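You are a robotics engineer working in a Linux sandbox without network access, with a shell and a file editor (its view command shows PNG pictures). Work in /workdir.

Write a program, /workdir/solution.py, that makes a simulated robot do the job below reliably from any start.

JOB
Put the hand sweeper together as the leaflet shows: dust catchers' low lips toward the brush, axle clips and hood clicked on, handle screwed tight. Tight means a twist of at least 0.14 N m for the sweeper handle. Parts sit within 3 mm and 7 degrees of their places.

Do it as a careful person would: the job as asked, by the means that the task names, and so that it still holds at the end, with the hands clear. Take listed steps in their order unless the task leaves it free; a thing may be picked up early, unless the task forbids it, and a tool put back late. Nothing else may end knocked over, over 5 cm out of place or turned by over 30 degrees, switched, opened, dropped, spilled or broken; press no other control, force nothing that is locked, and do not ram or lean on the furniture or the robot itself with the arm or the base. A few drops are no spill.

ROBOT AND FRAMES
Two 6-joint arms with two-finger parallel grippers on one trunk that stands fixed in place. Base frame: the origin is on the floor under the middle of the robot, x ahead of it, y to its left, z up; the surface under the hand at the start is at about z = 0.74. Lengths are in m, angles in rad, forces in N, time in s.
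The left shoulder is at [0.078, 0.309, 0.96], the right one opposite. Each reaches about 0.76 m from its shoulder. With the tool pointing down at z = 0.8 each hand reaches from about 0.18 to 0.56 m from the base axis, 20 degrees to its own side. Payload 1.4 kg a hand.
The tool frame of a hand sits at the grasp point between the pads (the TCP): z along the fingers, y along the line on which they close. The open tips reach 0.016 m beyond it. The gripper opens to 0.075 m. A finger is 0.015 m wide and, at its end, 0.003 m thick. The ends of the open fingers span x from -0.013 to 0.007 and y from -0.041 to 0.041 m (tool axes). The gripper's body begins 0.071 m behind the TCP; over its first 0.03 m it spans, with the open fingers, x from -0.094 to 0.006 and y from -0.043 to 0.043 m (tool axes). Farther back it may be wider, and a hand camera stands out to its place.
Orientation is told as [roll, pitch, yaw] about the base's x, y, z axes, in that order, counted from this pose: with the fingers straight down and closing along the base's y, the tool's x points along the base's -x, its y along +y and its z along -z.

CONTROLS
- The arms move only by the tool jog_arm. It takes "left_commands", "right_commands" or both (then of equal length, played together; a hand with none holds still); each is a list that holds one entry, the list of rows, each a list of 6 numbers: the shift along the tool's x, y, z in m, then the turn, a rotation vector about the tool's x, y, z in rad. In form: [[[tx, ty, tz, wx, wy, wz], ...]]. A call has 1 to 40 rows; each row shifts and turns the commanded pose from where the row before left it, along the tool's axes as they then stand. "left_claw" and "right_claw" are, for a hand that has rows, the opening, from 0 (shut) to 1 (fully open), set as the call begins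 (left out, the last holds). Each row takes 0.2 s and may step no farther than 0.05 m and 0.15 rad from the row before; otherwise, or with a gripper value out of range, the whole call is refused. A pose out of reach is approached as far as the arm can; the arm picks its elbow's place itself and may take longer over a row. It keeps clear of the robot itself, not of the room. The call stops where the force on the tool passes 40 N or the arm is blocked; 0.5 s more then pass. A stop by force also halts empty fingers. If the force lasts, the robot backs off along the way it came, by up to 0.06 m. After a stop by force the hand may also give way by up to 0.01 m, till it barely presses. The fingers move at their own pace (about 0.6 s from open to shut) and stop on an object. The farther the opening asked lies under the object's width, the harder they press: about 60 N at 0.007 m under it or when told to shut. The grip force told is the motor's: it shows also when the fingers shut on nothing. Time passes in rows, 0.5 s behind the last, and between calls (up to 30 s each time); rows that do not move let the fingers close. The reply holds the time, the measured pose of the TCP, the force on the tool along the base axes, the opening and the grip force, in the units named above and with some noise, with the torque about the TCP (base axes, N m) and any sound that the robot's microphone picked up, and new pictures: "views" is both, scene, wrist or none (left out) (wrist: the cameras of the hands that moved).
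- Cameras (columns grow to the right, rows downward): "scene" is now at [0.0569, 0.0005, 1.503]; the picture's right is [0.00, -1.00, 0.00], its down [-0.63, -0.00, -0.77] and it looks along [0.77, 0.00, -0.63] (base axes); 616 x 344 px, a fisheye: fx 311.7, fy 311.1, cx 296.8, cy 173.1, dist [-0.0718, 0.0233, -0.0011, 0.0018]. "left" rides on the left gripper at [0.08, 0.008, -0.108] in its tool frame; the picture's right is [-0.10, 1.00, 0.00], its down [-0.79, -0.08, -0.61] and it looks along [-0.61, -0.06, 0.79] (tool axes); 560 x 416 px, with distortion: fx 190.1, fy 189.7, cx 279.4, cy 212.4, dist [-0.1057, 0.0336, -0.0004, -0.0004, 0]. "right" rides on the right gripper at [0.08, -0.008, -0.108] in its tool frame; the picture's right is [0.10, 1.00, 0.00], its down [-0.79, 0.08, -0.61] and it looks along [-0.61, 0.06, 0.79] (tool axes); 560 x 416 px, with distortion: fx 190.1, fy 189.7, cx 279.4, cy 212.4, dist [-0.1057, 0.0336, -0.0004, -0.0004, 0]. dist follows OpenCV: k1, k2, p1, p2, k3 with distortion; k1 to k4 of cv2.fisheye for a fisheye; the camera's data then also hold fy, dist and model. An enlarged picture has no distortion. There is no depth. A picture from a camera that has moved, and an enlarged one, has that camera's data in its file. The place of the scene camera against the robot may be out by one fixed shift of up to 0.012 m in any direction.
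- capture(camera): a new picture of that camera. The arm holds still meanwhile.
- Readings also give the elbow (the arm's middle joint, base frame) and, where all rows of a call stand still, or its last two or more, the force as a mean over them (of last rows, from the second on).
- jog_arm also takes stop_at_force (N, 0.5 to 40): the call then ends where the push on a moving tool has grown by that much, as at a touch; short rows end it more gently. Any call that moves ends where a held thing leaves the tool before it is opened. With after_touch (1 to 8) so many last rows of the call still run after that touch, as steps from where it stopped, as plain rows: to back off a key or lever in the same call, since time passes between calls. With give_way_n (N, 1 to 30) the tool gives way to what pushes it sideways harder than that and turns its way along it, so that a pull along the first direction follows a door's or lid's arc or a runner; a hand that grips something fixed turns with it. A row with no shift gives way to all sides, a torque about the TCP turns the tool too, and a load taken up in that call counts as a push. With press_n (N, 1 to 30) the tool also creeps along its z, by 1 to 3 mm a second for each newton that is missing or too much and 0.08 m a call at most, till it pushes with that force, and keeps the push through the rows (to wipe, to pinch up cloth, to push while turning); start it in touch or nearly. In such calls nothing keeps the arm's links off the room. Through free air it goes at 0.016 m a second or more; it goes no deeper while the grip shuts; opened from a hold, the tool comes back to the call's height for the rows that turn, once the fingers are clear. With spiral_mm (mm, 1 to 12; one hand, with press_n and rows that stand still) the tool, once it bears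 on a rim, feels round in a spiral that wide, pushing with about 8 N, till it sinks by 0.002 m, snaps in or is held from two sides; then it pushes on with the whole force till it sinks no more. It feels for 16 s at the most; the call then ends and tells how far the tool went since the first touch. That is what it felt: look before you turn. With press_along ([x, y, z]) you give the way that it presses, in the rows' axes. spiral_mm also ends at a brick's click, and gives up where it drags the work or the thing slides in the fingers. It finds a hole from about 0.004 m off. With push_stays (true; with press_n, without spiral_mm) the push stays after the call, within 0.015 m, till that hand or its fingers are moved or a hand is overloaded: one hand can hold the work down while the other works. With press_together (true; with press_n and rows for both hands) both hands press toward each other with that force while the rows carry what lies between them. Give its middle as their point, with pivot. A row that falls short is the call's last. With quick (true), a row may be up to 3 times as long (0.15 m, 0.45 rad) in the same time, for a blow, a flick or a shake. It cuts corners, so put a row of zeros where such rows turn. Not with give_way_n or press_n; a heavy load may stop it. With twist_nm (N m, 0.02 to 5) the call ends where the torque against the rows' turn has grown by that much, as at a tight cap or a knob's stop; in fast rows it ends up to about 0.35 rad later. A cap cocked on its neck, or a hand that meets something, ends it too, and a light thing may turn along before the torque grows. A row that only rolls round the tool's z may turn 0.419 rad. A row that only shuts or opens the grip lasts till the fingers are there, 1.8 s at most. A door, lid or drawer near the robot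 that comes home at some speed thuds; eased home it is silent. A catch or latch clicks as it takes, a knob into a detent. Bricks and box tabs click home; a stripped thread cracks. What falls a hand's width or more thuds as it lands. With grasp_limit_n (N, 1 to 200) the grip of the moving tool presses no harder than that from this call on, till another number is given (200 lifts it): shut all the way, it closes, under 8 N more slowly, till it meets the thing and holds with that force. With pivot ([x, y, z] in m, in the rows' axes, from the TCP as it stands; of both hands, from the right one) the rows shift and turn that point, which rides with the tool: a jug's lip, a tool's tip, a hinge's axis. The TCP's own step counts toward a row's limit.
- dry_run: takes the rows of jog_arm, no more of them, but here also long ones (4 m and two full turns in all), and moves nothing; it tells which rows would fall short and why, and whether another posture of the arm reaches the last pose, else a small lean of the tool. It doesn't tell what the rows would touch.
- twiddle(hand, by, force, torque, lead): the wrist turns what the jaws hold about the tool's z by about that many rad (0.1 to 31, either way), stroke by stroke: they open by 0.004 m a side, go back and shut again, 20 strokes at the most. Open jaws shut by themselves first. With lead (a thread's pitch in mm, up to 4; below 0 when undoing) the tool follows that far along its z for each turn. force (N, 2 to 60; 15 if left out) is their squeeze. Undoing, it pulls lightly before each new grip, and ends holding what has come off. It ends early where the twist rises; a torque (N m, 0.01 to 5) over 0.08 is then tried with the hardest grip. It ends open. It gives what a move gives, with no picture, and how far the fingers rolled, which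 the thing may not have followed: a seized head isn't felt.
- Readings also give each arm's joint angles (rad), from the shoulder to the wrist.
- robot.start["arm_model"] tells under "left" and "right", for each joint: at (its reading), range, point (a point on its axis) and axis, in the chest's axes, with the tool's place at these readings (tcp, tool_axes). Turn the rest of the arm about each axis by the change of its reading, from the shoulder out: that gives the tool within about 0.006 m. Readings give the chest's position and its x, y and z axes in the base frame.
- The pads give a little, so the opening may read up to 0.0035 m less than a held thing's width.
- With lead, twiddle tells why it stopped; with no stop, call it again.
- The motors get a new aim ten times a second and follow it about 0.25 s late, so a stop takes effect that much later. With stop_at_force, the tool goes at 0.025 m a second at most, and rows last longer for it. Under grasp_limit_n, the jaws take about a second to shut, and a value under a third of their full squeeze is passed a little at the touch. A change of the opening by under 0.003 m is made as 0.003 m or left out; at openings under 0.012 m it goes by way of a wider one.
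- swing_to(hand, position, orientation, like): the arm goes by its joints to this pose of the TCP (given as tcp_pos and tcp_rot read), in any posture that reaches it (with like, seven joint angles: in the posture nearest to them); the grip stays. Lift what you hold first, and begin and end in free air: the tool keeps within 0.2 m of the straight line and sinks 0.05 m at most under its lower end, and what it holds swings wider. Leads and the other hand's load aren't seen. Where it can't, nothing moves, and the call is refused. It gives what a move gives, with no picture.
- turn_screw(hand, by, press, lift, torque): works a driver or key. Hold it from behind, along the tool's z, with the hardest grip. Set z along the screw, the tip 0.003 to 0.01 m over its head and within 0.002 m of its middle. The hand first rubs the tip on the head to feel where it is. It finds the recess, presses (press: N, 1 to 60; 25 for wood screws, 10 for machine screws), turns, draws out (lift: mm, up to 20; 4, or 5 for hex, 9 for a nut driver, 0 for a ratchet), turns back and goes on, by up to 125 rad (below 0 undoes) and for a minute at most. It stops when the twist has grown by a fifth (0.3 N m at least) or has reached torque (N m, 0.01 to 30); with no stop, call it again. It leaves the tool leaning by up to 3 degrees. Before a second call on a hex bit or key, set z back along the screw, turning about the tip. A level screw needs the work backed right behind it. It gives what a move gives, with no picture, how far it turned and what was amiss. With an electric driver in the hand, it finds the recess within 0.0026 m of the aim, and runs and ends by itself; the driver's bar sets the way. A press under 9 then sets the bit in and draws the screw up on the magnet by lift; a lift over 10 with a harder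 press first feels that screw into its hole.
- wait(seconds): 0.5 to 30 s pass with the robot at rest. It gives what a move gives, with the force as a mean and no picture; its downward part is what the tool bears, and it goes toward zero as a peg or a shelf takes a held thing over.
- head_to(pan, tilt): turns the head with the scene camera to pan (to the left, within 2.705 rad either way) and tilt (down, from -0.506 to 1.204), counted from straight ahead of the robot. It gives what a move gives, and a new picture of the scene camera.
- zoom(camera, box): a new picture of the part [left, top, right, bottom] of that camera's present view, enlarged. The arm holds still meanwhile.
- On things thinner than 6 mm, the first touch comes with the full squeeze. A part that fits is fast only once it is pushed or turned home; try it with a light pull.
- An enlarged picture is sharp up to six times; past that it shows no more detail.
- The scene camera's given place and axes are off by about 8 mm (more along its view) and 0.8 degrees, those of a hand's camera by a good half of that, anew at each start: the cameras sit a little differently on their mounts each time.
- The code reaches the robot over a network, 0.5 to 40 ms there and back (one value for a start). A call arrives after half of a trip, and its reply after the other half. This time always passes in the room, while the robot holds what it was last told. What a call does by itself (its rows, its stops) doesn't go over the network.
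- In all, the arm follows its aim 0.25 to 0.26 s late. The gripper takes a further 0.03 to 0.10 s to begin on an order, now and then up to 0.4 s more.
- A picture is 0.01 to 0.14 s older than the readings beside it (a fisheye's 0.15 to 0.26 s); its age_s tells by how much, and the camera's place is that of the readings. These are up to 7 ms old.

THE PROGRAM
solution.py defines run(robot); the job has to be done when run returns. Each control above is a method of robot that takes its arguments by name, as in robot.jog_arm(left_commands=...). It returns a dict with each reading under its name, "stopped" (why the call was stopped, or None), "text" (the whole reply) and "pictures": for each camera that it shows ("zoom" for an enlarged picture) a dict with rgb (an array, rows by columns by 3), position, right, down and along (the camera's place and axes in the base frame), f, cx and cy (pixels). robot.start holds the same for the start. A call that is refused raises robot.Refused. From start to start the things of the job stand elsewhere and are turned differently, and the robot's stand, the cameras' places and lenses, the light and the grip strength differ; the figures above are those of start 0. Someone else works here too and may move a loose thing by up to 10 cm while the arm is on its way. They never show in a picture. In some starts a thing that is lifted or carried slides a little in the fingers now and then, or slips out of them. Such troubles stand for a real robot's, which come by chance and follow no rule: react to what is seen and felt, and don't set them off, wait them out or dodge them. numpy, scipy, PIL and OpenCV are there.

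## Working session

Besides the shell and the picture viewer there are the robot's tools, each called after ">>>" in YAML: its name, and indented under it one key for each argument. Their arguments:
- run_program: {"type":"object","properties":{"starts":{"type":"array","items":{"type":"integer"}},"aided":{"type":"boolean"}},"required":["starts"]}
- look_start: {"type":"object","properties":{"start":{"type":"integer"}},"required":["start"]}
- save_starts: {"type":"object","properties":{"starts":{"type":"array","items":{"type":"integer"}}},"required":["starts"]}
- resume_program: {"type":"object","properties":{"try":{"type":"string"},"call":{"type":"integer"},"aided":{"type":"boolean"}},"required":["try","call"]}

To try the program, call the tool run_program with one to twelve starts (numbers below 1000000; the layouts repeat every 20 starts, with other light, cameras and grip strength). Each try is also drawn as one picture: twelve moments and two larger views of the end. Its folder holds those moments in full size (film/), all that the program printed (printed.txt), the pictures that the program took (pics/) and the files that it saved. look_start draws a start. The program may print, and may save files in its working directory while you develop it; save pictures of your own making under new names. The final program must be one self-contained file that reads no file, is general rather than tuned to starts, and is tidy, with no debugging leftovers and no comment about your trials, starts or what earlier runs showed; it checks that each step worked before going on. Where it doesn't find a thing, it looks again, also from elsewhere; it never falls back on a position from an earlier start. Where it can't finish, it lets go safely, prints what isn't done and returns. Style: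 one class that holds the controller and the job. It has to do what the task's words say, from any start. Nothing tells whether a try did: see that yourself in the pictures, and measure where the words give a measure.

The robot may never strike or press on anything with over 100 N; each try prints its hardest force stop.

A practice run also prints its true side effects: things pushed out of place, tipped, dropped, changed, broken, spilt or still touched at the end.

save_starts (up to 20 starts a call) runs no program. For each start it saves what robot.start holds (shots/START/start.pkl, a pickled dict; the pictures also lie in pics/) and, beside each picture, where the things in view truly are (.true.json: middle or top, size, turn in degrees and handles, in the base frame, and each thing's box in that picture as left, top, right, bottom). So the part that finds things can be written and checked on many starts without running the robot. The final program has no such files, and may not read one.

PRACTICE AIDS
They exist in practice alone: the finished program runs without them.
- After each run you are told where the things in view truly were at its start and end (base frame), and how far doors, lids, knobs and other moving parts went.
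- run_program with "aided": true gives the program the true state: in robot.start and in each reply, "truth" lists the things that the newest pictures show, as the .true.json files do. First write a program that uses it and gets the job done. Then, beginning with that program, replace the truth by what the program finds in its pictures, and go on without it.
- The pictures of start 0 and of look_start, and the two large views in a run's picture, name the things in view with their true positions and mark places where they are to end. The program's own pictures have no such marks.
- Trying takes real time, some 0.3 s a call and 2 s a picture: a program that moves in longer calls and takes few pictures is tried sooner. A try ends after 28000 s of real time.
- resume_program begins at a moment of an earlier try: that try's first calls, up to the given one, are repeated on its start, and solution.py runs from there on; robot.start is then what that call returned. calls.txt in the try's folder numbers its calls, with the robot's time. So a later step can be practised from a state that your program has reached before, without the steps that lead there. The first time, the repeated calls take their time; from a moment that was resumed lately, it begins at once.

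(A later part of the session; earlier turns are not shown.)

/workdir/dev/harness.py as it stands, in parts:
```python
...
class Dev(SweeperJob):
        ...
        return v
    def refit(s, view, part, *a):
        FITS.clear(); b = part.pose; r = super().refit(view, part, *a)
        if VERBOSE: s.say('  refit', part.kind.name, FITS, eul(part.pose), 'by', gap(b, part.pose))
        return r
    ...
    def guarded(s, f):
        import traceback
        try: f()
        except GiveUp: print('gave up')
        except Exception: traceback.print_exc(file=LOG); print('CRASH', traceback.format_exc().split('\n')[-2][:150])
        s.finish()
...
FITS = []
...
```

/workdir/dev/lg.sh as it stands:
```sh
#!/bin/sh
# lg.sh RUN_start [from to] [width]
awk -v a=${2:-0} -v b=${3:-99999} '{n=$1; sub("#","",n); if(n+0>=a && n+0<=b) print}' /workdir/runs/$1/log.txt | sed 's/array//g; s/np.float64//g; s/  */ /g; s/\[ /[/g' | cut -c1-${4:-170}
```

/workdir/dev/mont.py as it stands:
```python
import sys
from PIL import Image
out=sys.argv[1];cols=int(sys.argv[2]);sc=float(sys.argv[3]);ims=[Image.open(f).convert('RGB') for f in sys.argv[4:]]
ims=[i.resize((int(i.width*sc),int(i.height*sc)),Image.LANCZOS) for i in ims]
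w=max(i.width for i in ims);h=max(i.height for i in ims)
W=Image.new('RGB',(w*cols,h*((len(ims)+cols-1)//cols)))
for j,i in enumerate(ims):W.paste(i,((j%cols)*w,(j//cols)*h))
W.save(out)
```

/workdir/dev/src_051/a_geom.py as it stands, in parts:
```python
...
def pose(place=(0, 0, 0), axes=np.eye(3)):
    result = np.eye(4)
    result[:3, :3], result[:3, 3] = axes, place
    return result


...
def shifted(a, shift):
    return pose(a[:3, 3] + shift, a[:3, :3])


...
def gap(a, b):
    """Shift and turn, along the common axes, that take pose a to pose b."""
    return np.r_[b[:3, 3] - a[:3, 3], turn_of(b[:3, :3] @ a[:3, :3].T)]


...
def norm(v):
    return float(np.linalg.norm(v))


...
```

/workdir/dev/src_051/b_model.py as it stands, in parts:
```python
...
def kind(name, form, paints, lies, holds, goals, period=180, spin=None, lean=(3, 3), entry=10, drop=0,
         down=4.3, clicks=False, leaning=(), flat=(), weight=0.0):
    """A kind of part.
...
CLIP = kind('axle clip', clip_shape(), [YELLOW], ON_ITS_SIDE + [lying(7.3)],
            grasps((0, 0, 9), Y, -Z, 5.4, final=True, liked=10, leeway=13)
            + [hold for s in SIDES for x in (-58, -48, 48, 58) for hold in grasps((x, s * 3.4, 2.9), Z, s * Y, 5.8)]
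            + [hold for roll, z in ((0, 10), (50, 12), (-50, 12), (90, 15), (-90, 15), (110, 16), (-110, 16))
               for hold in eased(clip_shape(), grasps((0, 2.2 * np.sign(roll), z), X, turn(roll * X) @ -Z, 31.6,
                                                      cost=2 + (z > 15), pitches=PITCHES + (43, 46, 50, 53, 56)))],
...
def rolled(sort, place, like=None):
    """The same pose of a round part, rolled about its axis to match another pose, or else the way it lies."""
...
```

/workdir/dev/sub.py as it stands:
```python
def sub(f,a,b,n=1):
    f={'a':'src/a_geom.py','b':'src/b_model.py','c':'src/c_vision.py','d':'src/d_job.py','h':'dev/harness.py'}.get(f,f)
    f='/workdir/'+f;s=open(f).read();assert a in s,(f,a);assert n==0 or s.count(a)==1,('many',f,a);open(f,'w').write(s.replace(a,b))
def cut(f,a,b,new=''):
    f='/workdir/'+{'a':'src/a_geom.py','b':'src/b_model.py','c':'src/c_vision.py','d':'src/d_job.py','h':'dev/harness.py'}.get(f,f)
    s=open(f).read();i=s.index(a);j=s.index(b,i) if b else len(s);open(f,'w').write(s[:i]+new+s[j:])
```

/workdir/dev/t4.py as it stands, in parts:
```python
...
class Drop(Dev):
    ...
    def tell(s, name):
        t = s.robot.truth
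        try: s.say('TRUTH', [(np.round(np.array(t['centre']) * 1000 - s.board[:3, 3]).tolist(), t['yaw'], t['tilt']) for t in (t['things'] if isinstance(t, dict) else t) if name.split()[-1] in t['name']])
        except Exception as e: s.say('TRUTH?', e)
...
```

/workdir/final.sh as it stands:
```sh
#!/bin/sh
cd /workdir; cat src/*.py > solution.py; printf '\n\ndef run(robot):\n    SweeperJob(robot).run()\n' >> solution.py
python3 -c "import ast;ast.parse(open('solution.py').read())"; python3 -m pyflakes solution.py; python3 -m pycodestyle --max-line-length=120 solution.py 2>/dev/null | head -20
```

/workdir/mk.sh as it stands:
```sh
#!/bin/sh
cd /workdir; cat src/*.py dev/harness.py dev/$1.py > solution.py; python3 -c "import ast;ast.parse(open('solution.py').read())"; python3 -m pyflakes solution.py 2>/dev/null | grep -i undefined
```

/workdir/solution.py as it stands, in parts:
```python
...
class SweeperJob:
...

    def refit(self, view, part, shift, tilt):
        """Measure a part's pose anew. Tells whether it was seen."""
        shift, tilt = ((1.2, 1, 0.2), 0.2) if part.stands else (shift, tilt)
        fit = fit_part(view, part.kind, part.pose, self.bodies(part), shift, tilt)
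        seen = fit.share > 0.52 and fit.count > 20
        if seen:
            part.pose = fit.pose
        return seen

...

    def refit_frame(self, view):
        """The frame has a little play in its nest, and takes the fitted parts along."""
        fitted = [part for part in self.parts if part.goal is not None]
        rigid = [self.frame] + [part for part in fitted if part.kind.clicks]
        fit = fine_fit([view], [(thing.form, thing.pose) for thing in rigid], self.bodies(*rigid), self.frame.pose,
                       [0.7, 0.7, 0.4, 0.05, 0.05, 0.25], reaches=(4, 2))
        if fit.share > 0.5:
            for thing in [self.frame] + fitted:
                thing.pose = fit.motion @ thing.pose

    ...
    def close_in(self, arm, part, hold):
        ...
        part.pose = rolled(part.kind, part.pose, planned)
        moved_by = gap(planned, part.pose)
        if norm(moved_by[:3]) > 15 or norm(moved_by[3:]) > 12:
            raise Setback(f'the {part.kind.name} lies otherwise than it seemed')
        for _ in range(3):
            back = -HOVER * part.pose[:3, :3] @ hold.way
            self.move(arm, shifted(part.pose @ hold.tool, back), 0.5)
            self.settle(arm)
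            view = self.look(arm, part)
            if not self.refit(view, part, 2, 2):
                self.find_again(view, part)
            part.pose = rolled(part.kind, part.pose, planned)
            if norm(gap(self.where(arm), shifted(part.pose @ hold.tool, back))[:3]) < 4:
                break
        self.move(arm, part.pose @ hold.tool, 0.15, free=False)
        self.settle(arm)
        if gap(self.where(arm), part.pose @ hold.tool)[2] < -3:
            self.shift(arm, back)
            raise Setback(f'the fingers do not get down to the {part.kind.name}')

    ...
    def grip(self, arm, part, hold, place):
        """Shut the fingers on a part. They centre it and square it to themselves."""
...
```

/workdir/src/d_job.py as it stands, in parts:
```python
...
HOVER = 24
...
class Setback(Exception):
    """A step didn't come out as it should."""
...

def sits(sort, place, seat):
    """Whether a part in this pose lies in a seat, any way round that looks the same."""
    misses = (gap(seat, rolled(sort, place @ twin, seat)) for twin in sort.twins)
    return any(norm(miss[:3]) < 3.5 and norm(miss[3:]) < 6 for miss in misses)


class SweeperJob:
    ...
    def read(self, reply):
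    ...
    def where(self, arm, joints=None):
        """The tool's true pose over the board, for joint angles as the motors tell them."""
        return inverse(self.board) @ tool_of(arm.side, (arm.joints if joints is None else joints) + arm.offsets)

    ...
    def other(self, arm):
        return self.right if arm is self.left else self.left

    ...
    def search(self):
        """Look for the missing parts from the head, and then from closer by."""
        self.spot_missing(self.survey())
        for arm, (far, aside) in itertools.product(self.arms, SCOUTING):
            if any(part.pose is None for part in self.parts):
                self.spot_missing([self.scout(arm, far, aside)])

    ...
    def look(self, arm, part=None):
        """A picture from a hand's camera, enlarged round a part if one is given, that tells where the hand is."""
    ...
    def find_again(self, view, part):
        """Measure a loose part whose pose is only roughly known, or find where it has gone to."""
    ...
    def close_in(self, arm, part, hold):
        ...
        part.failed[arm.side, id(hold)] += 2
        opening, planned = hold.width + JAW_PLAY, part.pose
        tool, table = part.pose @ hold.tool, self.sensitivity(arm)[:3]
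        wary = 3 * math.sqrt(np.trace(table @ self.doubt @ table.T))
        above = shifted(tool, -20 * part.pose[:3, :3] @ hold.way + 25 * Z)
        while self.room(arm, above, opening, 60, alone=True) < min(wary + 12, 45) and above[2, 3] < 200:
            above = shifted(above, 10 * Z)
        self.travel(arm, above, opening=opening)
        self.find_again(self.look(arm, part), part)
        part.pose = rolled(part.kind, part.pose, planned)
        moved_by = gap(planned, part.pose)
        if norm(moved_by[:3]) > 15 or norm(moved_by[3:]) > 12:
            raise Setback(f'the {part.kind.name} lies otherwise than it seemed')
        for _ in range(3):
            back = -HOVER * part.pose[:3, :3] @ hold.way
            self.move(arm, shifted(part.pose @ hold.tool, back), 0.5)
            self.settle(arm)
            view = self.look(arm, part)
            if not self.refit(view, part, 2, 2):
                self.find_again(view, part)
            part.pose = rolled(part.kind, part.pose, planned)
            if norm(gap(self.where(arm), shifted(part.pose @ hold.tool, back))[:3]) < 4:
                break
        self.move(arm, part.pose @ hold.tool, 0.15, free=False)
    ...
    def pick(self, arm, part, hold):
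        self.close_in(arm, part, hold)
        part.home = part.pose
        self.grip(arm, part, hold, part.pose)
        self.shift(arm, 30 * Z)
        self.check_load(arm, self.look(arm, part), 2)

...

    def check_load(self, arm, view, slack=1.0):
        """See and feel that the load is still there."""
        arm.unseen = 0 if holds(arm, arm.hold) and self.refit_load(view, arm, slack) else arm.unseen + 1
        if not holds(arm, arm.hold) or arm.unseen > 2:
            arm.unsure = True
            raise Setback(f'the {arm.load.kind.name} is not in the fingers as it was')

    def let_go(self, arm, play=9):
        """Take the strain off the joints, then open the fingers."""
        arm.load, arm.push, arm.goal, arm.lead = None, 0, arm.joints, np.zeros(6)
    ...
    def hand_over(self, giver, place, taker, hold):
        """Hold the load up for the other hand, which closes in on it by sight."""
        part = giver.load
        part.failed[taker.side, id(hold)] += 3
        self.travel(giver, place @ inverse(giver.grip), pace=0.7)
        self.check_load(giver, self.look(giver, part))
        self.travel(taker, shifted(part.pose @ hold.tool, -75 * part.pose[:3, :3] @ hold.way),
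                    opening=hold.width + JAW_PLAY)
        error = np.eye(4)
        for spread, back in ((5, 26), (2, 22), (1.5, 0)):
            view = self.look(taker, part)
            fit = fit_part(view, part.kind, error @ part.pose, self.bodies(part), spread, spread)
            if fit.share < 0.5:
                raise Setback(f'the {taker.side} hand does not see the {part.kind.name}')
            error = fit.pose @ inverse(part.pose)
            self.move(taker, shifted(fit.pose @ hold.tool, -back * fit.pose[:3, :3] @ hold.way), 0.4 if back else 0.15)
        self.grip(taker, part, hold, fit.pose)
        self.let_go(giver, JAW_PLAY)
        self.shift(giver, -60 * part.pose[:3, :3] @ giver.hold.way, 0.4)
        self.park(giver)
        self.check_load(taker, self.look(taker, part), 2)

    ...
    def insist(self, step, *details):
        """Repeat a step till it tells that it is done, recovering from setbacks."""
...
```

```bash
cd /workdir && python3 dev/mont.py /tmp/m.jpg 2 0.8 runs/055_start1038/ov/0229.jpg runs/055_start1038/ov/0231.jpg runs/055_start1038/ov/0235.jpg runs/055_start1038/ov/0244.jpg; dev/lg.sh 055_start1038 235 235 900; dev/lg.sh 055_start1004 400 462 420 | grep -v "look\|frame \["; dev/lg.sh 055_start1006 196 222 260
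```

```text
#235 t452 look right [(0.68, 213)] at [121.71 -194. 34.87] surprise [-0.1 -1.67 -0.4 -0.15 0.23 0.04]
#235 t452 refit axle clip [(0.43, 248)] [108.22 -193.54 3.7 95.12 -0.43 99.94] by [0. 0. 0. 0. 0. 0.]
#235 t452 find axle clip [(0.42, 252), (0.4, 252), (0.44, 242), (0.42, 242), (0.44, 234), (0.63, 214), (0.2, 406), (0.4, 278), (0.43, 243), (0.44, 235), (0.42, 237), (0.42, 209), (0.4, 274), (0.43, 252), (0.36, 275), (0.31, 250), (0.37, 303), (0.23, 341), (0.24, 403), (0.26, 386), (0.64, 213), (0.19, 405), (0.41, 241), (0.39, 250), (0.65, 211), (0.09, 400)] [111.42 -193.07 0.86 -47.17 0.15 98.88]
#415 t687 PRESS from [3.27 -1.19 25.27 0.07 0.3 -0.18]
 #420 jog_arm {'stopped': 'stopped in row 2 (left hand): the arm was blocked; the commanded pose is now the measured one'}
 #421 jog_arm {'stopped': 'stopped in row 6 (left hand): the arm was blocked; the commanded pose is now the measured one'}
 #422 jog_arm {'stopped': 'stopped in row 6 (left hand): the force on the tool passed its limit at 43 N (the readings are from after the stop); the commanded pose is now the measured one'}
#422 t695 pressed [[2.0, -0.0, 13.0], [1.0, 0.0, 17.0], [2.0, -1.0, 24.0], [2.0, -0.0, 28.0], [-2.0, -1.0, 6.0], [-0.0, 1.0, 5.0], [-2.0, -1.0, 4.0]] [4.15 -0.43 22.95 0.07 -0.45 -0.17]
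#422 t695 CAUGHT hood l 20 from [-1.9 -0. 18.3 0. 0.6 -0.1] to [4.2 -0.4 0.9 0.1 -0.4 -0.2] push 3.5 [[-1.4, -0.3, -1.4], [-2.2, -0.0, -1.6], [-0.5, -0.6, 0.0], [0.5, -1.2, 0.2], [4.3, -1.7, 6.2]]
#423 t697 SETBACK the hood does not click on
#423 t697 == checkpoint recover
#426 t703 plan hood (1.2, 'left', 'put', ([39.79, -0.07, 22.28, 0.02, 0.03, 0.09])) cpu 0.3
#446 t730 PRESS from [0.06 -0.7 24.33 0.23 0.72 -0.12]
 #450 jog_arm {'heard': 'snap'}
#451 t735 pressed [[5.0, -1.0, 12.0], [1.0, -0.0, 17.0], [2.0, -0.0, 23.0], [2.0, -2.0, 27.0], [-4.0, 2.0, -4.0]] [-1.44 0.1 21.42 0.39 1.01 -0.03]
#451 t735 SUNK hood l 21 from [-3.4 0.9 15.9 0.3 0.7 -0.1] to [-1.4 0.1 -0.6 0.4 1. -0. ] push 0 [[-3.4, 0.9, -1.1], [-2.6, 0.8, -2.6], [-2.6, 0.8, -0.1], [2.1, -0.9, 1.1], [0.1, -0.7, 3.3]]
#451 t735 LET GO at [-1.44 0.1 21.42 0.39 1.01 -0.03] F [-4.5 1.7 -4.3]
#454 t739 == checkpoint hood
#454 t739 plan handle (0.0, 'right', 'put', ([39.61, -0.31, 73.34, 0.04, -0. , 60.02])) cpu 0.3
#454 t739 PICK right handle [125. -365. 4. 0. 0. 0.] tool [0. -55. 0.]
#459 t748 refit handle [(0.54, 89)] [125.04 -369.03 3.98 0.17 0.01 0. ] by [0.04 -4.03 -0.02 0.17 0.01 0. ]
#459 t748 find handle [(0.54, 89)] [125.04 -369.03 3.98 0.17 0.01 0. ]
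#461 t751 refit handle [(0.76, 157)] [124.59 -365.38 4.02 -0.13 -0.06 -0.01] by [-0.45 3.65 0.04 -0.3 -0.06 -0. ]
#462 t754 GRIP miss [0.97 -0.97 -0.23 0.02 0.06 0.09]
#198 t364 plan axle clip (26.4, 'left', 'lay', ([40. , -144. , 5.2, -96.5, 0. , -180. ])) cpu 5.7
#198 t364 plan axle clip (0.2, 'left', 'put', ([40.09, 80.88, 28.15, -0.04, -0.01, 179.94])) cpu 0.5
#198 t364 PICK left axle clip [-80. -72. 3. 0. 0. 90.] tool [0. -10. -90.]
#201 t380 look left [(0.89, 583)] at [-82.04 -66.65 70.83] surprise [0.34 -0.35 -1.34 0.27 -0.18 0.04]
#201 t380 find axle clip [(0.94, 152), (0.81, 153), (0.81, 153), (0.96, 151), (0.81, 153)] [-83.59 -73.06 2.91 -0.19 0.11 90.35]
#203 t384 look left [(0.83, 574)] at [-83.38 -69.58 51.51] surprise [0.56 0.24 -0.15 0.08 -0.13 -0.12]
#203 t384 refit axle clip [(0.93, 158)] [-83.55 -73.02 2.97 -0.16 -0.05 90.32] by [0.05 0.04 0.06 0.16 0.03 -0.03]
#206 t390 GRIP miss [0.31 -0.29 2.64 0.22 0.13 0.18]
#209 t394 SETBACK the fingers missed the axle clip
#209 t394 == checkpoint recover
#211 t400 plan axle clip (26.3, 'left', 'lay', ([0. , -144. , 5.2, -96.5, 0. , -180. ])) cpu 6.1
#211 t400 plan axle clip (2.8, 'left', 'put', ([40.09, 80.88, 28.15, -0.04, -0.01, 179.94])) cpu 0.4
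#211 t400 PICK left axle clip [-83.55 -73.02 2.97 -0.16 -0.05 90.32] tool [0.17 -19.95 -89.73]
#213 t411 look left [(0.87, 637)] at [-85.49 -67.01 74.25] surprise [-0.22 0.35 -0.05 0.04 -0. -0.1 ]
#213 t411 find axle clip [(0.96, 132), (0.8, 135), (0.98, 132), (0.81, 135)] [-83.83 -73.24 2.81 -0.12 0.09 89.77]
#217 t418 look left [(0.85, 629)] at [-83.81 -65.31 51.04] surprise [1.19 1.11 -0.67 0.18 -0.12 -0.07]
#217 t418 refit axle clip [(0.95, 153)] [-83.83 -73.3 2.83 -0.09 0.02 89.77] by [-0. -0.06 0.02 0.07 0.02 0.01]
#220 t423 GRIP miss [2.31 -2.53 1.22 0.51 0.33 -0.32]
```

View /tmp/m.jpg

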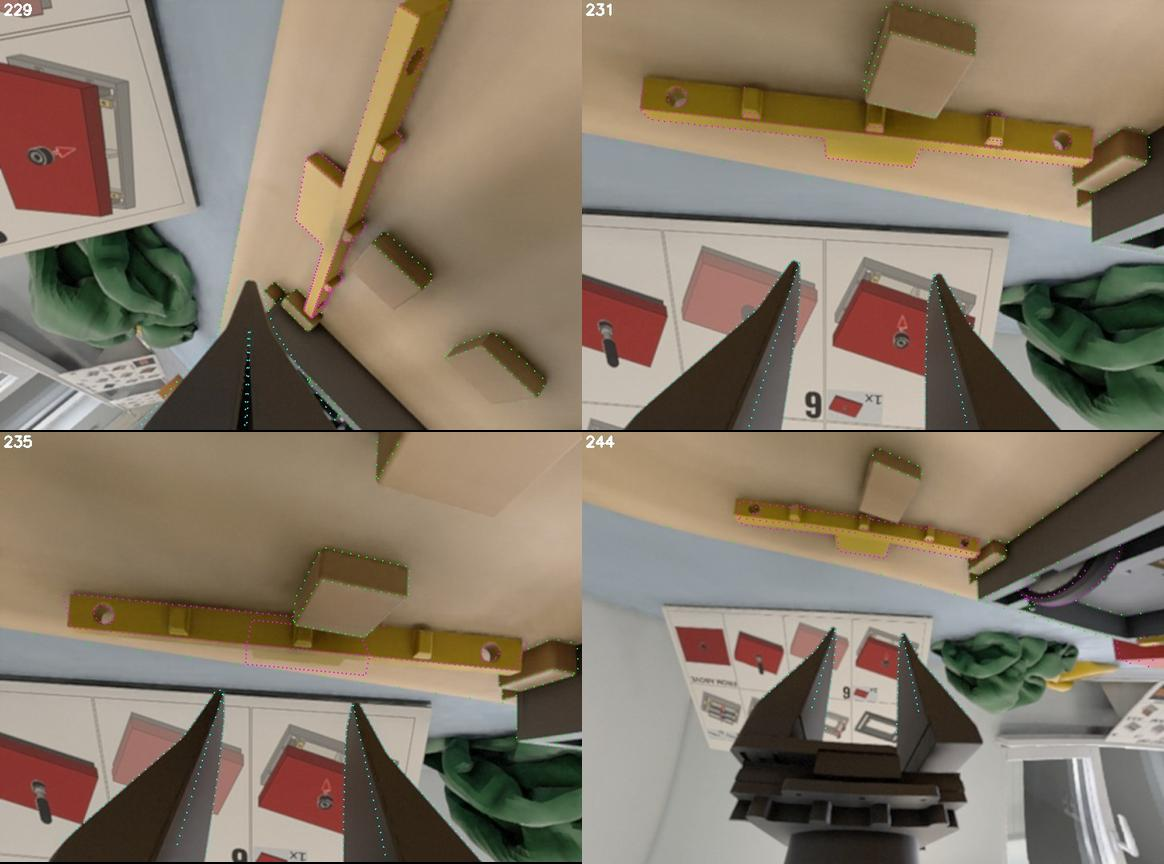

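```bash
cd /workdir && python3 - <<'E'
import re,glob,numpy as np
n=0;m=0
for f in sorted(glob.glob('/workdir/runs/04[4-9]*/log.txt')+glob.glob('/workdir/runs/055*/log.txt')):
    L=open(f).read().split('\n');last='';kind=''
    for i,l in enumerate(L):
        if ' plan ' in l:
            last='plan '+('put' if "'put'" in l else 'lay' if "'lay'" in l else 'pass');kind=' '.join(l.split()[3:5])[:12]
        if 'GRIP' in l:last='grip'
        g=re.search(r'  load (.*) in frame .* by \[([^\]]*)\] op',l)
        if g:
            b=np.array(g.group(2).split(),float);n+=1
            if last!='grip' and (np.linalg.norm(b[3:])>4 or np.linalg.norm(b[:3])>5):print(f.split('/')[-2],l.split()[0],last,kind,g.group(1),b)
    # hover loop re-finds
    for i,l in enumerate(L[:-1]):
        if '  refit ' in l and '  find ' in L[i+1] and 'by [0. 0. 0. 0. 0. 0.]' in l:
            print('   HOVER',f.split('/')[-2],re.sub(' +',' ',l)[:110],'->',re.sub(' +',' ',L[i+1]).split(')] ')[-1])
print(n)
E
```

```text
044_start22 #166 plan lay axle clip [(0.88, 301)] [  0.25  -0.32  -0.2    0.31 -12.13  -0.15]
   HOVER 044_start30 #560 t882 refit handle [(0.52, 97)] [ 125. -365. 4. 0. 0. 0.] by [0. 0. 0. 0. 0. 0.] -> [ 121.78 -367.24 1.77 0.02 0.91 0. ]
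044_start35 #332 plan put dust catcher [(0.61, 313), (0.62, 297)] [0.03 3.06 0.02 4.43 0.02 0.22]
044_start35 #441 plan put brush comb [(0.62, 199), (0.77, 208)] [-1.74  0.24 -0.04  0.4   8.28  0.12]
   HOVER 044_start39 #479 t777 refit handle [(0.47, 96)] [ 125. -365. 4. 0. 0. 0.] by [0. 0. 0. 0. 0. 0.] -> [ 122.75 -357.44 1.91 0.19 0.55 0. ]
046_start41 #404 plan put hood (1.2, [(0.72, 245)] [-0.34  0.05 -5.43  0.23  0.28  0.83]
046_start43 #394 plan put hood (0.0, [(0.75, 244)] [ 4.000e-02 -1.200e-01 -1.079e+01  1.000e-02 -4.300e-01  1.880e+00]
   HOVER 046_start44 #167 t301 refit axle clip [(0.22, 228)] [ 105.11 -276.48 5.35 96.18 0.03 115.04] by [0. 0. 0. 0. 0. 0.] -> [ 70.86 -228.65 5.24 95.84 -0.09 114.94]
   HOVER 046_start47 #529 t983 refit handle [(0.48, 85)] [ 125. -365. 4. 0. 0. 0.] by [0. 0. 0. 0. 0. 0.] -> [ 116.47 -363.39 1.88 -0.12 0.35 -0. ]
046_start49 #355 plan put brush comb [(0.61, 203), (0.79, 204)] [-2.03 -0.12 -0.7  -0.02 11.79 -0.11]
047_start59 #420 plan put hood (0.0, [(0.74, 260)] [ 0.24 -0.21 -5.85 -0.12 -0.34 -2.84]
049_start83 #320 plan put handle (0.0, [(0.13, 81), (0.93, 104)] [  3.62   1.58 -30.71   0.81  -0.94   0.06]
   HOVER 049_start85 #32 t96 refit wheel [(0.52, 59)] [105.47 83.65 20.12 -0.38 29.93 91.7 ] by [0. 0. 0. 0. 0. 0.] -> None
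049_start87 #325 plan put handle (0.0, [(0.1, 78), (0.9, 104)] [  4.1    1.95 -26.74   1.72  -1.92   0.03]
   HOVER 049_start87 #310 t590 refit handle [(0.48, 96)] [ 125. -365. 4. 0. 0. 0.] by [0. 0. 0. 0. 0. 0.] -> [ 118.57 -368.88 1.15 -0.79 0.17 -0. ]
049_start90 #327 plan put handle (0.0, [(0.11, 78), (0.89, 101)] [  2.64   1.94 -26.47   1.65  -1.93  -0.19]
049_start93 #353 plan put handle (0.0, [(0.12, 81), (0.93, 109)] [  3.63   3.04 -26.45   1.55  -1.59  -0.12]
049_start98 #180 plan put dust catcher [(0.56, 458), (0.77, 437)] [ 4.4  -0.97 -2.56 -0.48 -1.52 -0.75]
   HOVER 055_start1005 #390 t666 refit handle [(0.5, 91)] [ 125. -365. 4. 0. 0. 0.] by [0. 0. 0. 0. 0. 0.] -> [ 119.89 -369.59 1.34 -0.58 1.42 -0.01]
055_start1037 #376 plan put hood (0.0, [(0.71, 222)] [-0.13 -0.16 -6.75 -0.08 -0.32  0.34]
   HOVER 055_start1038 #235 t452 refit axle clip [(0.43, 248)] [ 108.22 -193.54 3.7 95.12 -0.43 99.94] by [0. 0. 0. 0. 0. 0.] -> [ 111.42 -193.07 0.86 -47.17 0.15 98.88]
3075
```

```bash
cd /workdir && python3 - <<'E'
exec(open('/workdir/dev/sub.py').read())
sub('d','''        self.find_again(self.look(arm, part), part)
        part.pose = rolled(part.kind, part.pose, planned)
        moved_by = gap(planned, part.pose)
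        if norm(moved_by[:3]) > 15 or norm(moved_by[3:]) > 12:
            raise Setback(f'the {part.kind.name} lies otherwise than it seemed')
        for _ in range(3):
            back = -HOVER * part.pose[:3, :3] @ hold.way
''','''        self.find_again(self.look(arm, part), part)
        part.pose = rolled(part.kind, part.pose, planned)
        if not alike(planned, part.pose):
            raise Setback(f'the {part.kind.name} lies otherwise than it seemed')
        for _ in range(3):
            back, before = -HOVER * part.pose[:3, :3] @ hold.way, part.pose
''')
sub('d','''            part.pose = rolled(part.kind, part.pose, planned)
            if norm(gap(self.where(arm), shifted(part.pose @ hold.tool, back))[:3]) < 4:
''','''            part.pose = rolled(part.kind, part.pose, planned)
            if not alike(before, part.pose):
                part.pose = before  # So low a view can mislead. The next one from above will tell.
                raise Setback(f'the {part.kind.name} seems to have moved')
            if norm(gap(self.where(arm), shifted(part.pose @ hold.tool, back))[:3]) < 4:
''')
sub('d','''def sits(sort, place, seat):''','''def alike(a, b):
    """Whether a grip that was planned for a part in one pose also suits the other."""
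    return norm(gap(a, b)[:3]) < 15 and norm(gap(a, b)[3:]) < 12


def sits(sort, place, seat):''')
sub('d','''    def check_load(self, arm, view, slack=1.0):
        """See and feel that the load is still there."""
''','''    def check_load(self, arm, view, slack=1.0, swing=8):
        """See and feel that the load is still there, and hasn't swung so far that its route needs planning anew."""
        before = arm.grip
''')
sub('d','''            raise Setback(f'the {arm.load.kind.name} is not in the fingers as it was')
''','''            raise Setback(f'the {arm.load.kind.name} is not in the fingers as it was')
        if norm(gap(before, arm.grip)[3:]) > swing:
            raise Setback(f'the {arm.load.kind.name} has swung in the fingers')
''')
sub('d','self.check_load(arm, self.look(arm, part), 2)','self.check_load(arm, self.look(arm, part), slack=2, swing=180)')
sub('d','self.check_load(taker, self.look(taker, part), 2)','self.check_load(taker, self.look(taker, part), slack=2, swing=180)')
E
cat > dev/t8.py <<'E'
def run(robot):
    j = Dev(robot, '/workdir/runs/055_start1038/ck/198.pkl')
    j.guarded(lambda: j.insist(j.advance, CLIP, CLIP.goals[1]))
E
./mk.sh t8; ls runs/055_start1038/ck; cat dev/t2.py
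```

```text
126.pkl
14.pkl
152.pkl
198.pkl
237.pkl
244.pkl
287.pkl
334.pkl
365.pkl
397.pkl
432.pkl
46.pkl
474.pkl
505.pkl
571.pkl
72.pkl
99.pkl
def run(robot):
    j=Dev(robot,'/workdir/runs/018_start0/ck/264.pkl')
    try:
        for k in (WHEEL,ROLLER,CLIP,CATCHER,COMB,HOOD):
            for g in k.goals:
                if not any(p.goal is g for p in j.parts):j.fit_in(k,g);j.checkpoint(k.name)
    finally:j.finish()
```

>>> resume_program:
  try: "055_start1038"
  call: 198

```text
start 1038: the program ran to its end; ended at 556 s after 88 calls; force stops 0; side effects: none; picture: runs/056_start1038/film.png
truly, at the start (base frame, m): brush roller middle [0.402, -0.117, 0.769], turned 0.0 degrees; sweeper wheel middle [0.412, 0.238, 0.769], turned 0.0 degrees; sweeper wheel middle [0.412, 0.178, 0.769], turned 0.0 degrees; sweeper wheel middle [0.412, 0.118, 0.769], turned 0.0 degrees; sweeper wheel middle [0.412, 0.058, 0.769], turned 0.0 degrees; brush comb middle [0.467, -0.117, 0.769], turned -90.0 degrees; brush comb middle [0.507, -0.117, 0.769], turned -90.0 degrees; dust catcher middle [0.374, 0.493, 0.772], turned -108.0 degrees; dust catcher middle [0.472, 0.423, 0.772], turned -90.0 degrees; axle clip middle [0.684, -0.043, 0.752], turned 8.0 degrees; axle clip middle [0.607, -0.097, 0.768], turned 0.0 degrees; sweeper hood middle [0.594, 0.423, 0.777], turned -90.0 degrees; sweeper handle middle [0.647, -0.217, 0.82], turned -90.0 degrees; sweeper work board middle [0.522, 0.148, 0.756], turned -90.0 degrees; sweeper frame middle [0.562, 0.148, 0.766], turned -90.0 degrees
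truly, at the end (base frame, m): brush roller middle [0.562, 0.148, 0.77], turned 0.0 degrees; sweeper wheel middle [0.597, 0.242, 0.77], turned 0.0 degrees; sweeper wheel middle [0.525, 0.243, 0.77], turned 0.0 degrees; sweeper wheel middle [0.598, 0.054, 0.77], turned 0.0 degrees; sweeper wheel middle [0.525, 0.055, 0.77], turned 0.0 degrees; brush comb middle [0.467, -0.117, 0.769], turned -90.0 degrees; brush comb middle [0.507, -0.117, 0.769], turned -90.0 degrees; dust catcher middle [0.374, 0.493, 0.772], turned -108.0 degrees; dust catcher middle [0.472, 0.423, 0.772], turned -90.0 degrees; axle clip middle [0.561, 0.067, 0.788], turned -90.0 degrees; axle clip middle [0.561, 0.229, 0.788], turned 90.0 degrees; sweeper hood middle [0.594, 0.423, 0.777], turned -90.0 degrees; sweeper handle middle [0.647, -0.217, 0.82], turned -90.0 degrees; sweeper frame middle [0.561, 0.148, 0.766], turned -90.0 degrees; sweeper work board middle [0.522, 0.148, 0.756], turned -90.0 degrees; staff t-shirt middle [0.819, 0.254, 0.786], its own corners (two of the hem, then the upper outer ends) [[0.721, 0.296, 0.742], [0.752, 0.278, 0.741], [0.721, 0.215, 0.771], [0.723, 0.228, 0.744]], the middle of its top edge [0.877, 0.233, 0.819], 12% lying open
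```

```bash
cd /workdir && dev/lg.sh 056_start1038 196 300 200 | grep -v " look \|  frame \|  load "
```

```text
#198 t0 plan axle clip ((41.3), 'right', 'drag', ([91.29, -194.91, 5.2 , 96.5 , 0. , 102.28])) cpu 1.0
#198 t0 PULL right axle clip [151.23 -192.61 7.12 105.5 1.39 97.18] tool [179.17 -197.73 16.03 54.19 -25.09 -51.13] [-68. 0. 0.] to [91.29 -194.91 5.2 96.5 0. 102.28]
#202 t373 find axle clip [(0.95, 147), (0.28, 181), (0.29, 178), (0.96, 147), (0.29, 180)] [157.57 -190.32 10.28 108.27 -1.01 101.45]
#205 t376 refit axle clip [(0.94, 161)] [157.43 -189.99 9.48 108.35 -1.09 101.84] by [-0.14 0.33 -0.8 0.06 0.1 0.39]
#211 t386 find axle clip [(0.08, 253), (0.88, 193), (0.01, 248), (0.87, 194), (0.89, 192)] [138.57 -191.97 5.22 96.08 -0.18 99.29]
#211 t386 plan axle clip ((43.1), 'right', 'drag', ([79.21, -194.81, 5.2 , 96.5 , 0. , 106.05])) cpu 3.6
#211 t386 PULL right axle clip [138.57 -191.97 5.22 96.08 -0.18 99.29] tool [162.79 -191.46 17.4 -45.9 -22.52 116.98] [-65. 0. 0.] to [79.21 -194.81 5.2 96.5 0. 106.05]
#213 t399 find axle clip [(0.97, 161), (0.93, 163), (0.96, 161), (0.95, 163)] [138.13 -191.34 5.24 96.19 -0. 98.89]
#217 t405 refit axle clip [(0.74, 246)] [138.01 -191.18 5.41 95.55 0.2 98.98] by [-0.12 0.16 0.17 -0.1 -0.67 0.1 ]
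#223 t415 find axle clip [(0.06, 232), (0.07, 232), (0.06, 250), (0.0, 0), (0.0, 0), (0.42, 151), (0.31, 245), (0.29, 246), (0.82, 246), (0.86, 242), (0.84, 244), (0.25, 236), (0.85, 243), (0.85, 243)
#223 t415 plan axle clip (29.8, 'right', 'pass', ([-114.7 , -154.63, 117.7 , 70.66, -7.34, 168.21])) cpu 1.6
#223 t415 PICK right axle clip [109.15 -192.48 5.37 96.06 -0.17 99.69] tool [0.23 -43.94 9.53]
#225 t429 find axle clip [(0.82, 242), (0.73, 288), (0.82, 242), (0.73, 287), (0.83, 242), (0.58, 183), (0.28, 281), (0.3, 254), (0.82, 243), (0.72, 285), (0.84, 242), (0.37, 337), (0.24, 371), (0.23,
#229 t444 refit axle clip [(0.5, 281)] [110.67 -191.31 4.3 95.02 -0.15 99.55] by [0. 0. 0. 0. 0. 0.]
#229 t444 find axle clip [(0.47, 267), (0.51, 291), (0.28, 370), (0.39, 279), (0.39, 262), (0.47, 272), (0.53, 294), (0.52, 294), (0.52, 284), (0.51, 294), (0.55, 294), (0.32, 236), (0.25, 286), (0.47
#229 t444 SETBACK the axle clip is not where it was
#229 t444 == checkpoint recover
#234 t460 spotted [('axle clip', ([109.48, -192.67, 5.2 , 96.48, 0.03, 99.5 ]))]
#234 t460 plan axle clip (31.4, 'right', 'pass', ([-114.74, -155. , 118.52, 69.49, -6.24, 168.18])) cpu 2.5
#234 t460 PICK right axle clip [109.48 -192.67 5.2 96.48 0.03 99.5 ] tool [-0.04 -41.52 9.53]
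#236 t480 find axle clip [(0.85, 243), (0.72, 279), (0.84, 243), (0.75, 260)] [110.38 -191.16 4.35 95.2 0.11 99.17]
#240 t484 refit axle clip [(0.62, 297)] [109.09 -192.86 5.57 95.19 0.17 99.24] by [-1.3 -1.7 1.22 -0.06 -0.02 0.06]
#244 t488 refit axle clip [(0.77, 298)] [109.09 -193.1 5.57 95.27 -0.03 99.59] by [0. -0.24 0. 0.18 0.12 0.35]
#247 t492 GRIP miss [-0.15 0.82 0.43 -0.06 -0.39 0.03]
#250 t495 load [(0.71, 290)] in frame [67.44 -195.57 29.54 95.57 0.57 98.85] by [-0.46 0.05 0.48 -0.04 -0.81 -0.58] op 30.7
#250 t495 plan axle clip (16.7, 'right', 'pass', ([-114.74, -155.23, 118.96, 69.18, -5.44, 167.9 ])) cpu 0.1
#252 t501 load [(0.82, 301)] in frame [-152.22 -154.24 121.67 69.3 -5.23 167.63] by [-0.02 -0.12 0. -0.24 0.06 0.11] op 30.7
#259 t515 GRIP miss [-0.01 1.58 0.34 -0.15 0.21 -0.25]
#260 t517 LET GO at [-151.45 -154.48 119.62 69.23 -5.47 168.63] F [1.35 0.27 -0.75]
#265 t525 load [(0.88, 79)] in frame [-151.49 -154.09 117.98 68.12 -5.17 168.85] by [0.56 -0.04 0.14 0.85 -0.44 0.1 ] op 5.0
#265 t525 plan axle clip (8.6, 'left', 'put', ([39.91, -81.03, 27.92, -0.03, 0.01, -180. ])) cpu 0.0
#267 t532 load [(0.75, 123)] in frame [-1.07 -83.55 53.54 0.44 -0.61 179.67] by [-0.69 -0.16 0.48 -0.22 0.57 -0.1 ] op 5.0
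#269 t535 frame [39.91 -0.01 -0.02 0.03 -0.01 -0.03]
#269 t535 load [(0.76, 122)] in frame [-1.64 -80.85 42.66 -0.25 -0.51 179.81] by [0.09 -0. 0.05 -0.02 -0.06 0.03] op 5.0
#271 t538 frame [39.93 -0.03 -0.06 0.04 -0.01 -0.03]
#271 t538 load [(0.76, 123)] in frame [-1.06 -81. 47.01 -0.05 -0.17 179.78] by [-0.01 0.01 -0.02 -0.04 -0.03 -0.01] op 5.0
#281 t549 PRESS from [0.34 -81.15 29.23 -0.32 -0.44 -180. ]
 #282 jog_arm {'heard': 'snap'}
#283 t552 pressed [[6.0, -3.0, 13.0], [1.0, -1.0, -0.0]] [0.46 -80.9 27.14 -0.32 -0.27 179.99]
#283 t552 SUNK axle clip l 20 from [-1.2 0.6 16.8 0.2 0.3 -0.1] to [0.5 0.1 -0.9 0.3 0.3 -0. ] push 0 [[-1.2, 0.6, -0.2], [2.4, -0.6, 0.5], [2.4, -1.0, 1.2], [1.9, -0.7, 3.1], [0.3, -0.2, 2.2]]
#283 t552 LET GO at [0.46 -80.9 27.14 -0.32 -0.27 179.99] F [1.3 -1. -0.5]
#286 t556 == checkpoint axle clip
#286 t556 cpu 83 offsets [([1.3 , 0.81, 0.01, 0.73, -0.63, -1.37]), ([2.32, -0.02, 0.61, -2.88, -3.08, 3.53])] board [520.17 156.97 743.48 -0.13 0.29 1.16] lags [[[-9.0, -15.0, -13.0, -12.0, -8.0, -6.
```

```bash
cd /workdir && python3 - <<'E'
exec(open('/workdir/dev/sub.py').read())
sub('d','''            back, before = -HOVER * part.pose[:3, :3] @ hold.way, part.pose
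''','''            back = -HOVER * part.pose[:3, :3] @ hold.way
''')
sub('d','''            view = self.look(arm, part)
            if not self.refit(view, part, 2, 2):
                self.find_again(view, part)
            part.pose = rolled(part.kind, part.pose, planned)
            if not alike(before, part.pose):
                part.pose = before  # So low a view can mislead. The next one from above will tell.
                raise Setback(f'the {part.kind.name} seems to have moved')
''','''            self.follow(self.look(arm, part), part)
            part.pose = rolled(part.kind, part.pose, planned)
''')
sub('d','''    def refit(self, view, part, shift, tilt):''','''    def refit(self, view, part, shift, tilt, enough=0.52):''')
sub('d','''        seen = fit.share > 0.52 and fit.count > 20
''','''        seen = fit.share > enough and fit.count > 20
''')
sub('d','''    def refit_frame(self, view):''','''    def follow(self, view, part):
        """Measure a part anew from just before the grip. So low a view can mislead, so it may only change a little."""
        before = part.pose
        if self.refit(view, part, 2, 2):
            return
        with contextlib.suppress(Setback):
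            self.find_again(view, part)
        if part.pose is None or not alike(before, rolled(part.kind, part.pose, before)):
            part.pose = before
            if not self.refit(view, part, 2, 2, enough=0.38):
                raise Setback(f'the {part.kind.name} is not where it was')

    def refit_frame(self, view):''')
sub('h','''    def refit(s, view, part, *a):
        FITS.clear(); b = part.pose; r = super().refit(view, part, *a)''','''    def refit(s, view, part, *a, **k):
        FITS.clear(); b = part.pose; r = super().refit(view, part, *a, **k)''')
E
./final.sh; awk 'length>120' solution.py; diff dev/final_051.py solution.py; ./mk.sh t8
```

```text
874a875,876
> 
> 
913a916,920
> def alike(a, b):
>     """Whether a grip that was planned for a part in one pose also suits the other."""
>     return norm(gap(a, b)[:3]) < 15 and norm(gap(a, b)[3:]) < 12
> 
> 
1258c1265
<     def refit(self, view, part, shift, tilt):
---
>     def refit(self, view, part, shift, tilt, enough=0.52):
1262c1269
<         seen = fit.share > 0.52 and fit.count > 20
---
>         seen = fit.share > enough and fit.count > 20
1283a1291,1302
>     def follow(self, view, part):
>         """Measure a part anew from just before the grip. So low a view can mislead, so it may only change a little."""
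>         before = part.pose
>         if self.refit(view, part, 2, 2):
>             return
>         with contextlib.suppress(Setback):
>             self.find_again(view, part)
>         if part.pose is None or not alike(before, rolled(part.kind, part.pose, before)):
>             part.pose = before
>             if not self.refit(view, part, 2, 2, enough=0.38):
>                 raise Setback(f'the {part.kind.name} is not where it was')
> 
1318a1338
>         spare[3] = min(spare[3], JOINT_HIGH[3] - joints[3] - arm.offsets[3])  # Its stop goes by the true angle.
1322,1323c1342,1343
<     def ways(self, part, place, pairs):
<         """Those (arm, hold) pairs with which a part can be taken from or put at a pose, each with its cost."""
---
>     def ways(self, part, place, pairs, rise=30):
>         """Those (arm, hold) pairs that can move a part between a pose and rise above it, each with its cost."""
1331c1351
<                 nearby = [shifted(tool, -HOVER * place[:3, :3] @ hold.way), shifted(tool, 30 * Z)]
---
>                 nearby = [shifted(tool, -HOVER * place[:3, :3] @ hold.way), shifted(tool, rise * Z)]
1454,1455c1474,1475
<         ends = [end for twin in sort.twins
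<                 for end in self.ways(part, place @ twin, [pair for pair in pairs + held if pair[1].final])]
---
>         finals = [pair for pair in pairs + held if pair[1].final]
>         ends = [end for twin in sort.twins for end in self.ways(part, place @ twin, finals, sort.entry + 20)]
1494,1495c1514
<         moved_by = gap(planned, part.pose)
<         if norm(moved_by[:3]) > 15 or norm(moved_by[3:]) > 12:
---
>         if not alike(planned, part.pose):
1501,1503c1520
<             view = self.look(arm, part)
<             if not self.refit(view, part, 2, 2):
<                 self.find_again(view, part)
---
>             self.follow(self.look(arm, part), part)
1518c1535
<         self.check_load(arm, self.look(arm, part), 2)
---
>         self.check_load(arm, self.look(arm, part), slack=2, swing=180)
1542,1543c1559,1561
<     def check_load(self, arm, view, slack=1.0):
<         """See and feel that the load is still there."""
---
>     def check_load(self, arm, view, slack=1.0, swing=8):
>         """See and feel that the load is still there, and hasn't swung so far that its route needs planning anew."""
>         before = arm.grip
1547a1566,1567
>         if norm(gap(before, arm.grip)[3:]) > swing:
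>             raise Setback(f'the {arm.load.kind.name} has swung in the fingers')
1575c1595
<         self.check_load(taker, self.look(taker, part), 2)
---
>         self.check_load(taker, self.look(taker, part), slack=2, swing=180)
python3.13: No module named pyflakes
```

>>> resume_program:
  try: "055_start1038"
  call: 198

```text
start 1038: the program ran to its end; ended at 545 s after 82 calls; force stops 0; side effects: none; picture: runs/057_start1038/film.png
truly, at the start (base frame, m): brush roller middle [0.402, -0.117, 0.769], turned 0.0 degrees; sweeper wheel middle [0.412, 0.238, 0.769], turned 0.0 degrees; sweeper wheel middle [0.412, 0.178, 0.769], turned 0.0 degrees; sweeper wheel middle [0.412, 0.118, 0.769], turned 0.0 degrees; sweeper wheel middle [0.412, 0.058, 0.769], turned 0.0 degrees; brush comb middle [0.467, -0.117, 0.769], turned -90.0 degrees; brush comb middle [0.507, -0.117, 0.769], turned -90.0 degrees; dust catcher middle [0.374, 0.493, 0.772], turned -108.0 degrees; dust catcher middle [0.472, 0.423, 0.772], turned -90.0 degrees; axle clip middle [0.684, -0.043, 0.752], turned 8.0 degrees; axle clip middle [0.607, -0.097, 0.768], turned 0.0 degrees; sweeper hood middle [0.594, 0.423, 0.777], turned -90.0 degrees; sweeper handle middle [0.647, -0.217, 0.82], turned -90.0 degrees; sweeper work board middle [0.522, 0.148, 0.756], turned -90.0 degrees; sweeper frame middle [0.562, 0.148, 0.766], turned -90.0 degrees
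truly, at the end (base frame, m): brush roller middle [0.562, 0.148, 0.77], turned 0.0 degrees; sweeper wheel middle [0.597, 0.242, 0.77], turned 0.0 degrees; sweeper wheel middle [0.525, 0.243, 0.77], turned 0.0 degrees; sweeper wheel middle [0.598, 0.054, 0.77], turned 0.0 degrees; sweeper wheel middle [0.525, 0.055, 0.77], turned 0.0 degrees; brush comb middle [0.467, -0.117, 0.769], turned -90.0 degrees; brush comb middle [0.507, -0.117, 0.769], turned -90.0 degrees; dust catcher middle [0.374, 0.493, 0.772], turned -108.0 degrees; dust catcher middle [0.472, 0.423, 0.772], turned -90.0 degrees; axle clip middle [0.561, 0.067, 0.788], turned -90.0 degrees; axle clip middle [0.562, 0.229, 0.788], turned 90.0 degrees; sweeper hood middle [0.594, 0.423, 0.777], turned -90.0 degrees; sweeper handle middle [0.647, -0.217, 0.82], turned -90.0 degrees; sweeper frame middle [0.561, 0.148, 0.766], turned -90.0 degrees; sweeper work board middle [0.522, 0.148, 0.756], turned -90.0 degrees; staff t-shirt middle [0.819, 0.254, 0.786], its own corners (two of the hem, then the upper outer ends) [[0.721, 0.296, 0.742], [0.752, 0.278, 0.741], [0.721, 0.215, 0.771], [0.723, 0.228, 0.744]], the middle of its top edge [0.877, 0.233, 0.819], 12% lying open
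```

```bash
cd /workdir && dev/lg.sh 057_start1038 222 250 170 | grep -v " look \|  frame \|  load "; ./mk.sh t1
```

```text
#226 t422 find axle clip [(0.05, 225), (0.04, 226), (0.03, 232), (0.38, 149), (0.3, 247), (0.29, 246), (0.9, 243), (0.88, 243), (0.89, 242), (0.36, 240), (0.89, 243), (0.
#226 t422 plan axle clip (29.2, 'right', 'pass', ([-114.55, -154.6 , 117.82, 70.67, -7.33, 168.22])) cpu 3.0
#226 t422 PICK right axle clip [107.3 -194. 5.33 96.02 -0.2 99.25] tool [0.27 -43.98 9.06]
#228 t441 find axle clip [(0.86, 239), (0.81, 240), (0.85, 239), (0.7, 269)] [108.92 -192.94 4.15 95.06 -0.27 99.08]
#231 t445 refit axle clip [(0.45, 295)] [108.92 -192.94 4.15 95.06 -0.27 99.08] by [0. 0. 0. 0. 0. 0.]
#231 t445 find axle clip [(0.47, 296), (0.47, 291), (0.47, 291), (0.46, 296), (0.47, 291), (0.47, 291), (0.59, 200), (0.51, 250), (0.51, 249), (0.44, 319), (0.45, 289), (
#231 t445 refit axle clip [(0.45, 295)] [107.84 -193.84 5.24 94.7 0.07 98.9 ] by [-1.08 -0.9 1.08 -0.28 -0.41 -0.18]
#233 t460 refit axle clip [(0.43, 296)] [107.84 -193.84 5.24 94.7 0.07 98.9 ] by [0. 0. 0. 0. 0. 0.]
#233 t460 find axle clip [(0.48, 299), (0.44, 290), (0.44, 290), (0.46, 299), (0.44, 289), (0.44, 289), (0.52, 247), (0.49, 276), (0.5, 248), (0.41, 295), (0.44, 290), (0
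#233 t460 refit axle clip [(0.43, 296)] [107.54 -194.26 5.39 94.79 -0.04 99.21] by [-0.3 -0.42 0.15 0.1 0.11 0.31]
#237 t475 refit axle clip [(0.67, 293)] [107.48 -194.49 5.28 95.15 -0.19 99.26] by [-0.06 -0.23 -0.11 0.09 0.38 0.05]
#239 t480 GRIP miss [0.58 0.48 0.46 -0.07 -0.09 0.09]
#242 t483 load [(0.64, 194)] in frame [64.55 -197.46 29.37 95.87 0.43 99.21] by [-0.76 -0.21 -0.95 -0.21 -0.17 0. ] op 30.7
#242 t483 plan axle clip (16.7, 'right', 'pass', ([-114.32, -154.59, 118.58, 70.65, -7.09, 168.17])) cpu 0.1
#244 t489 load [(0.79, 282)] in frame [-152.65 -154.01 120.17 70.02 -6.99 167.61] by [-0.03 0.15 -0.06 0.72 -0.14 -0.3 ] op 30.7
```

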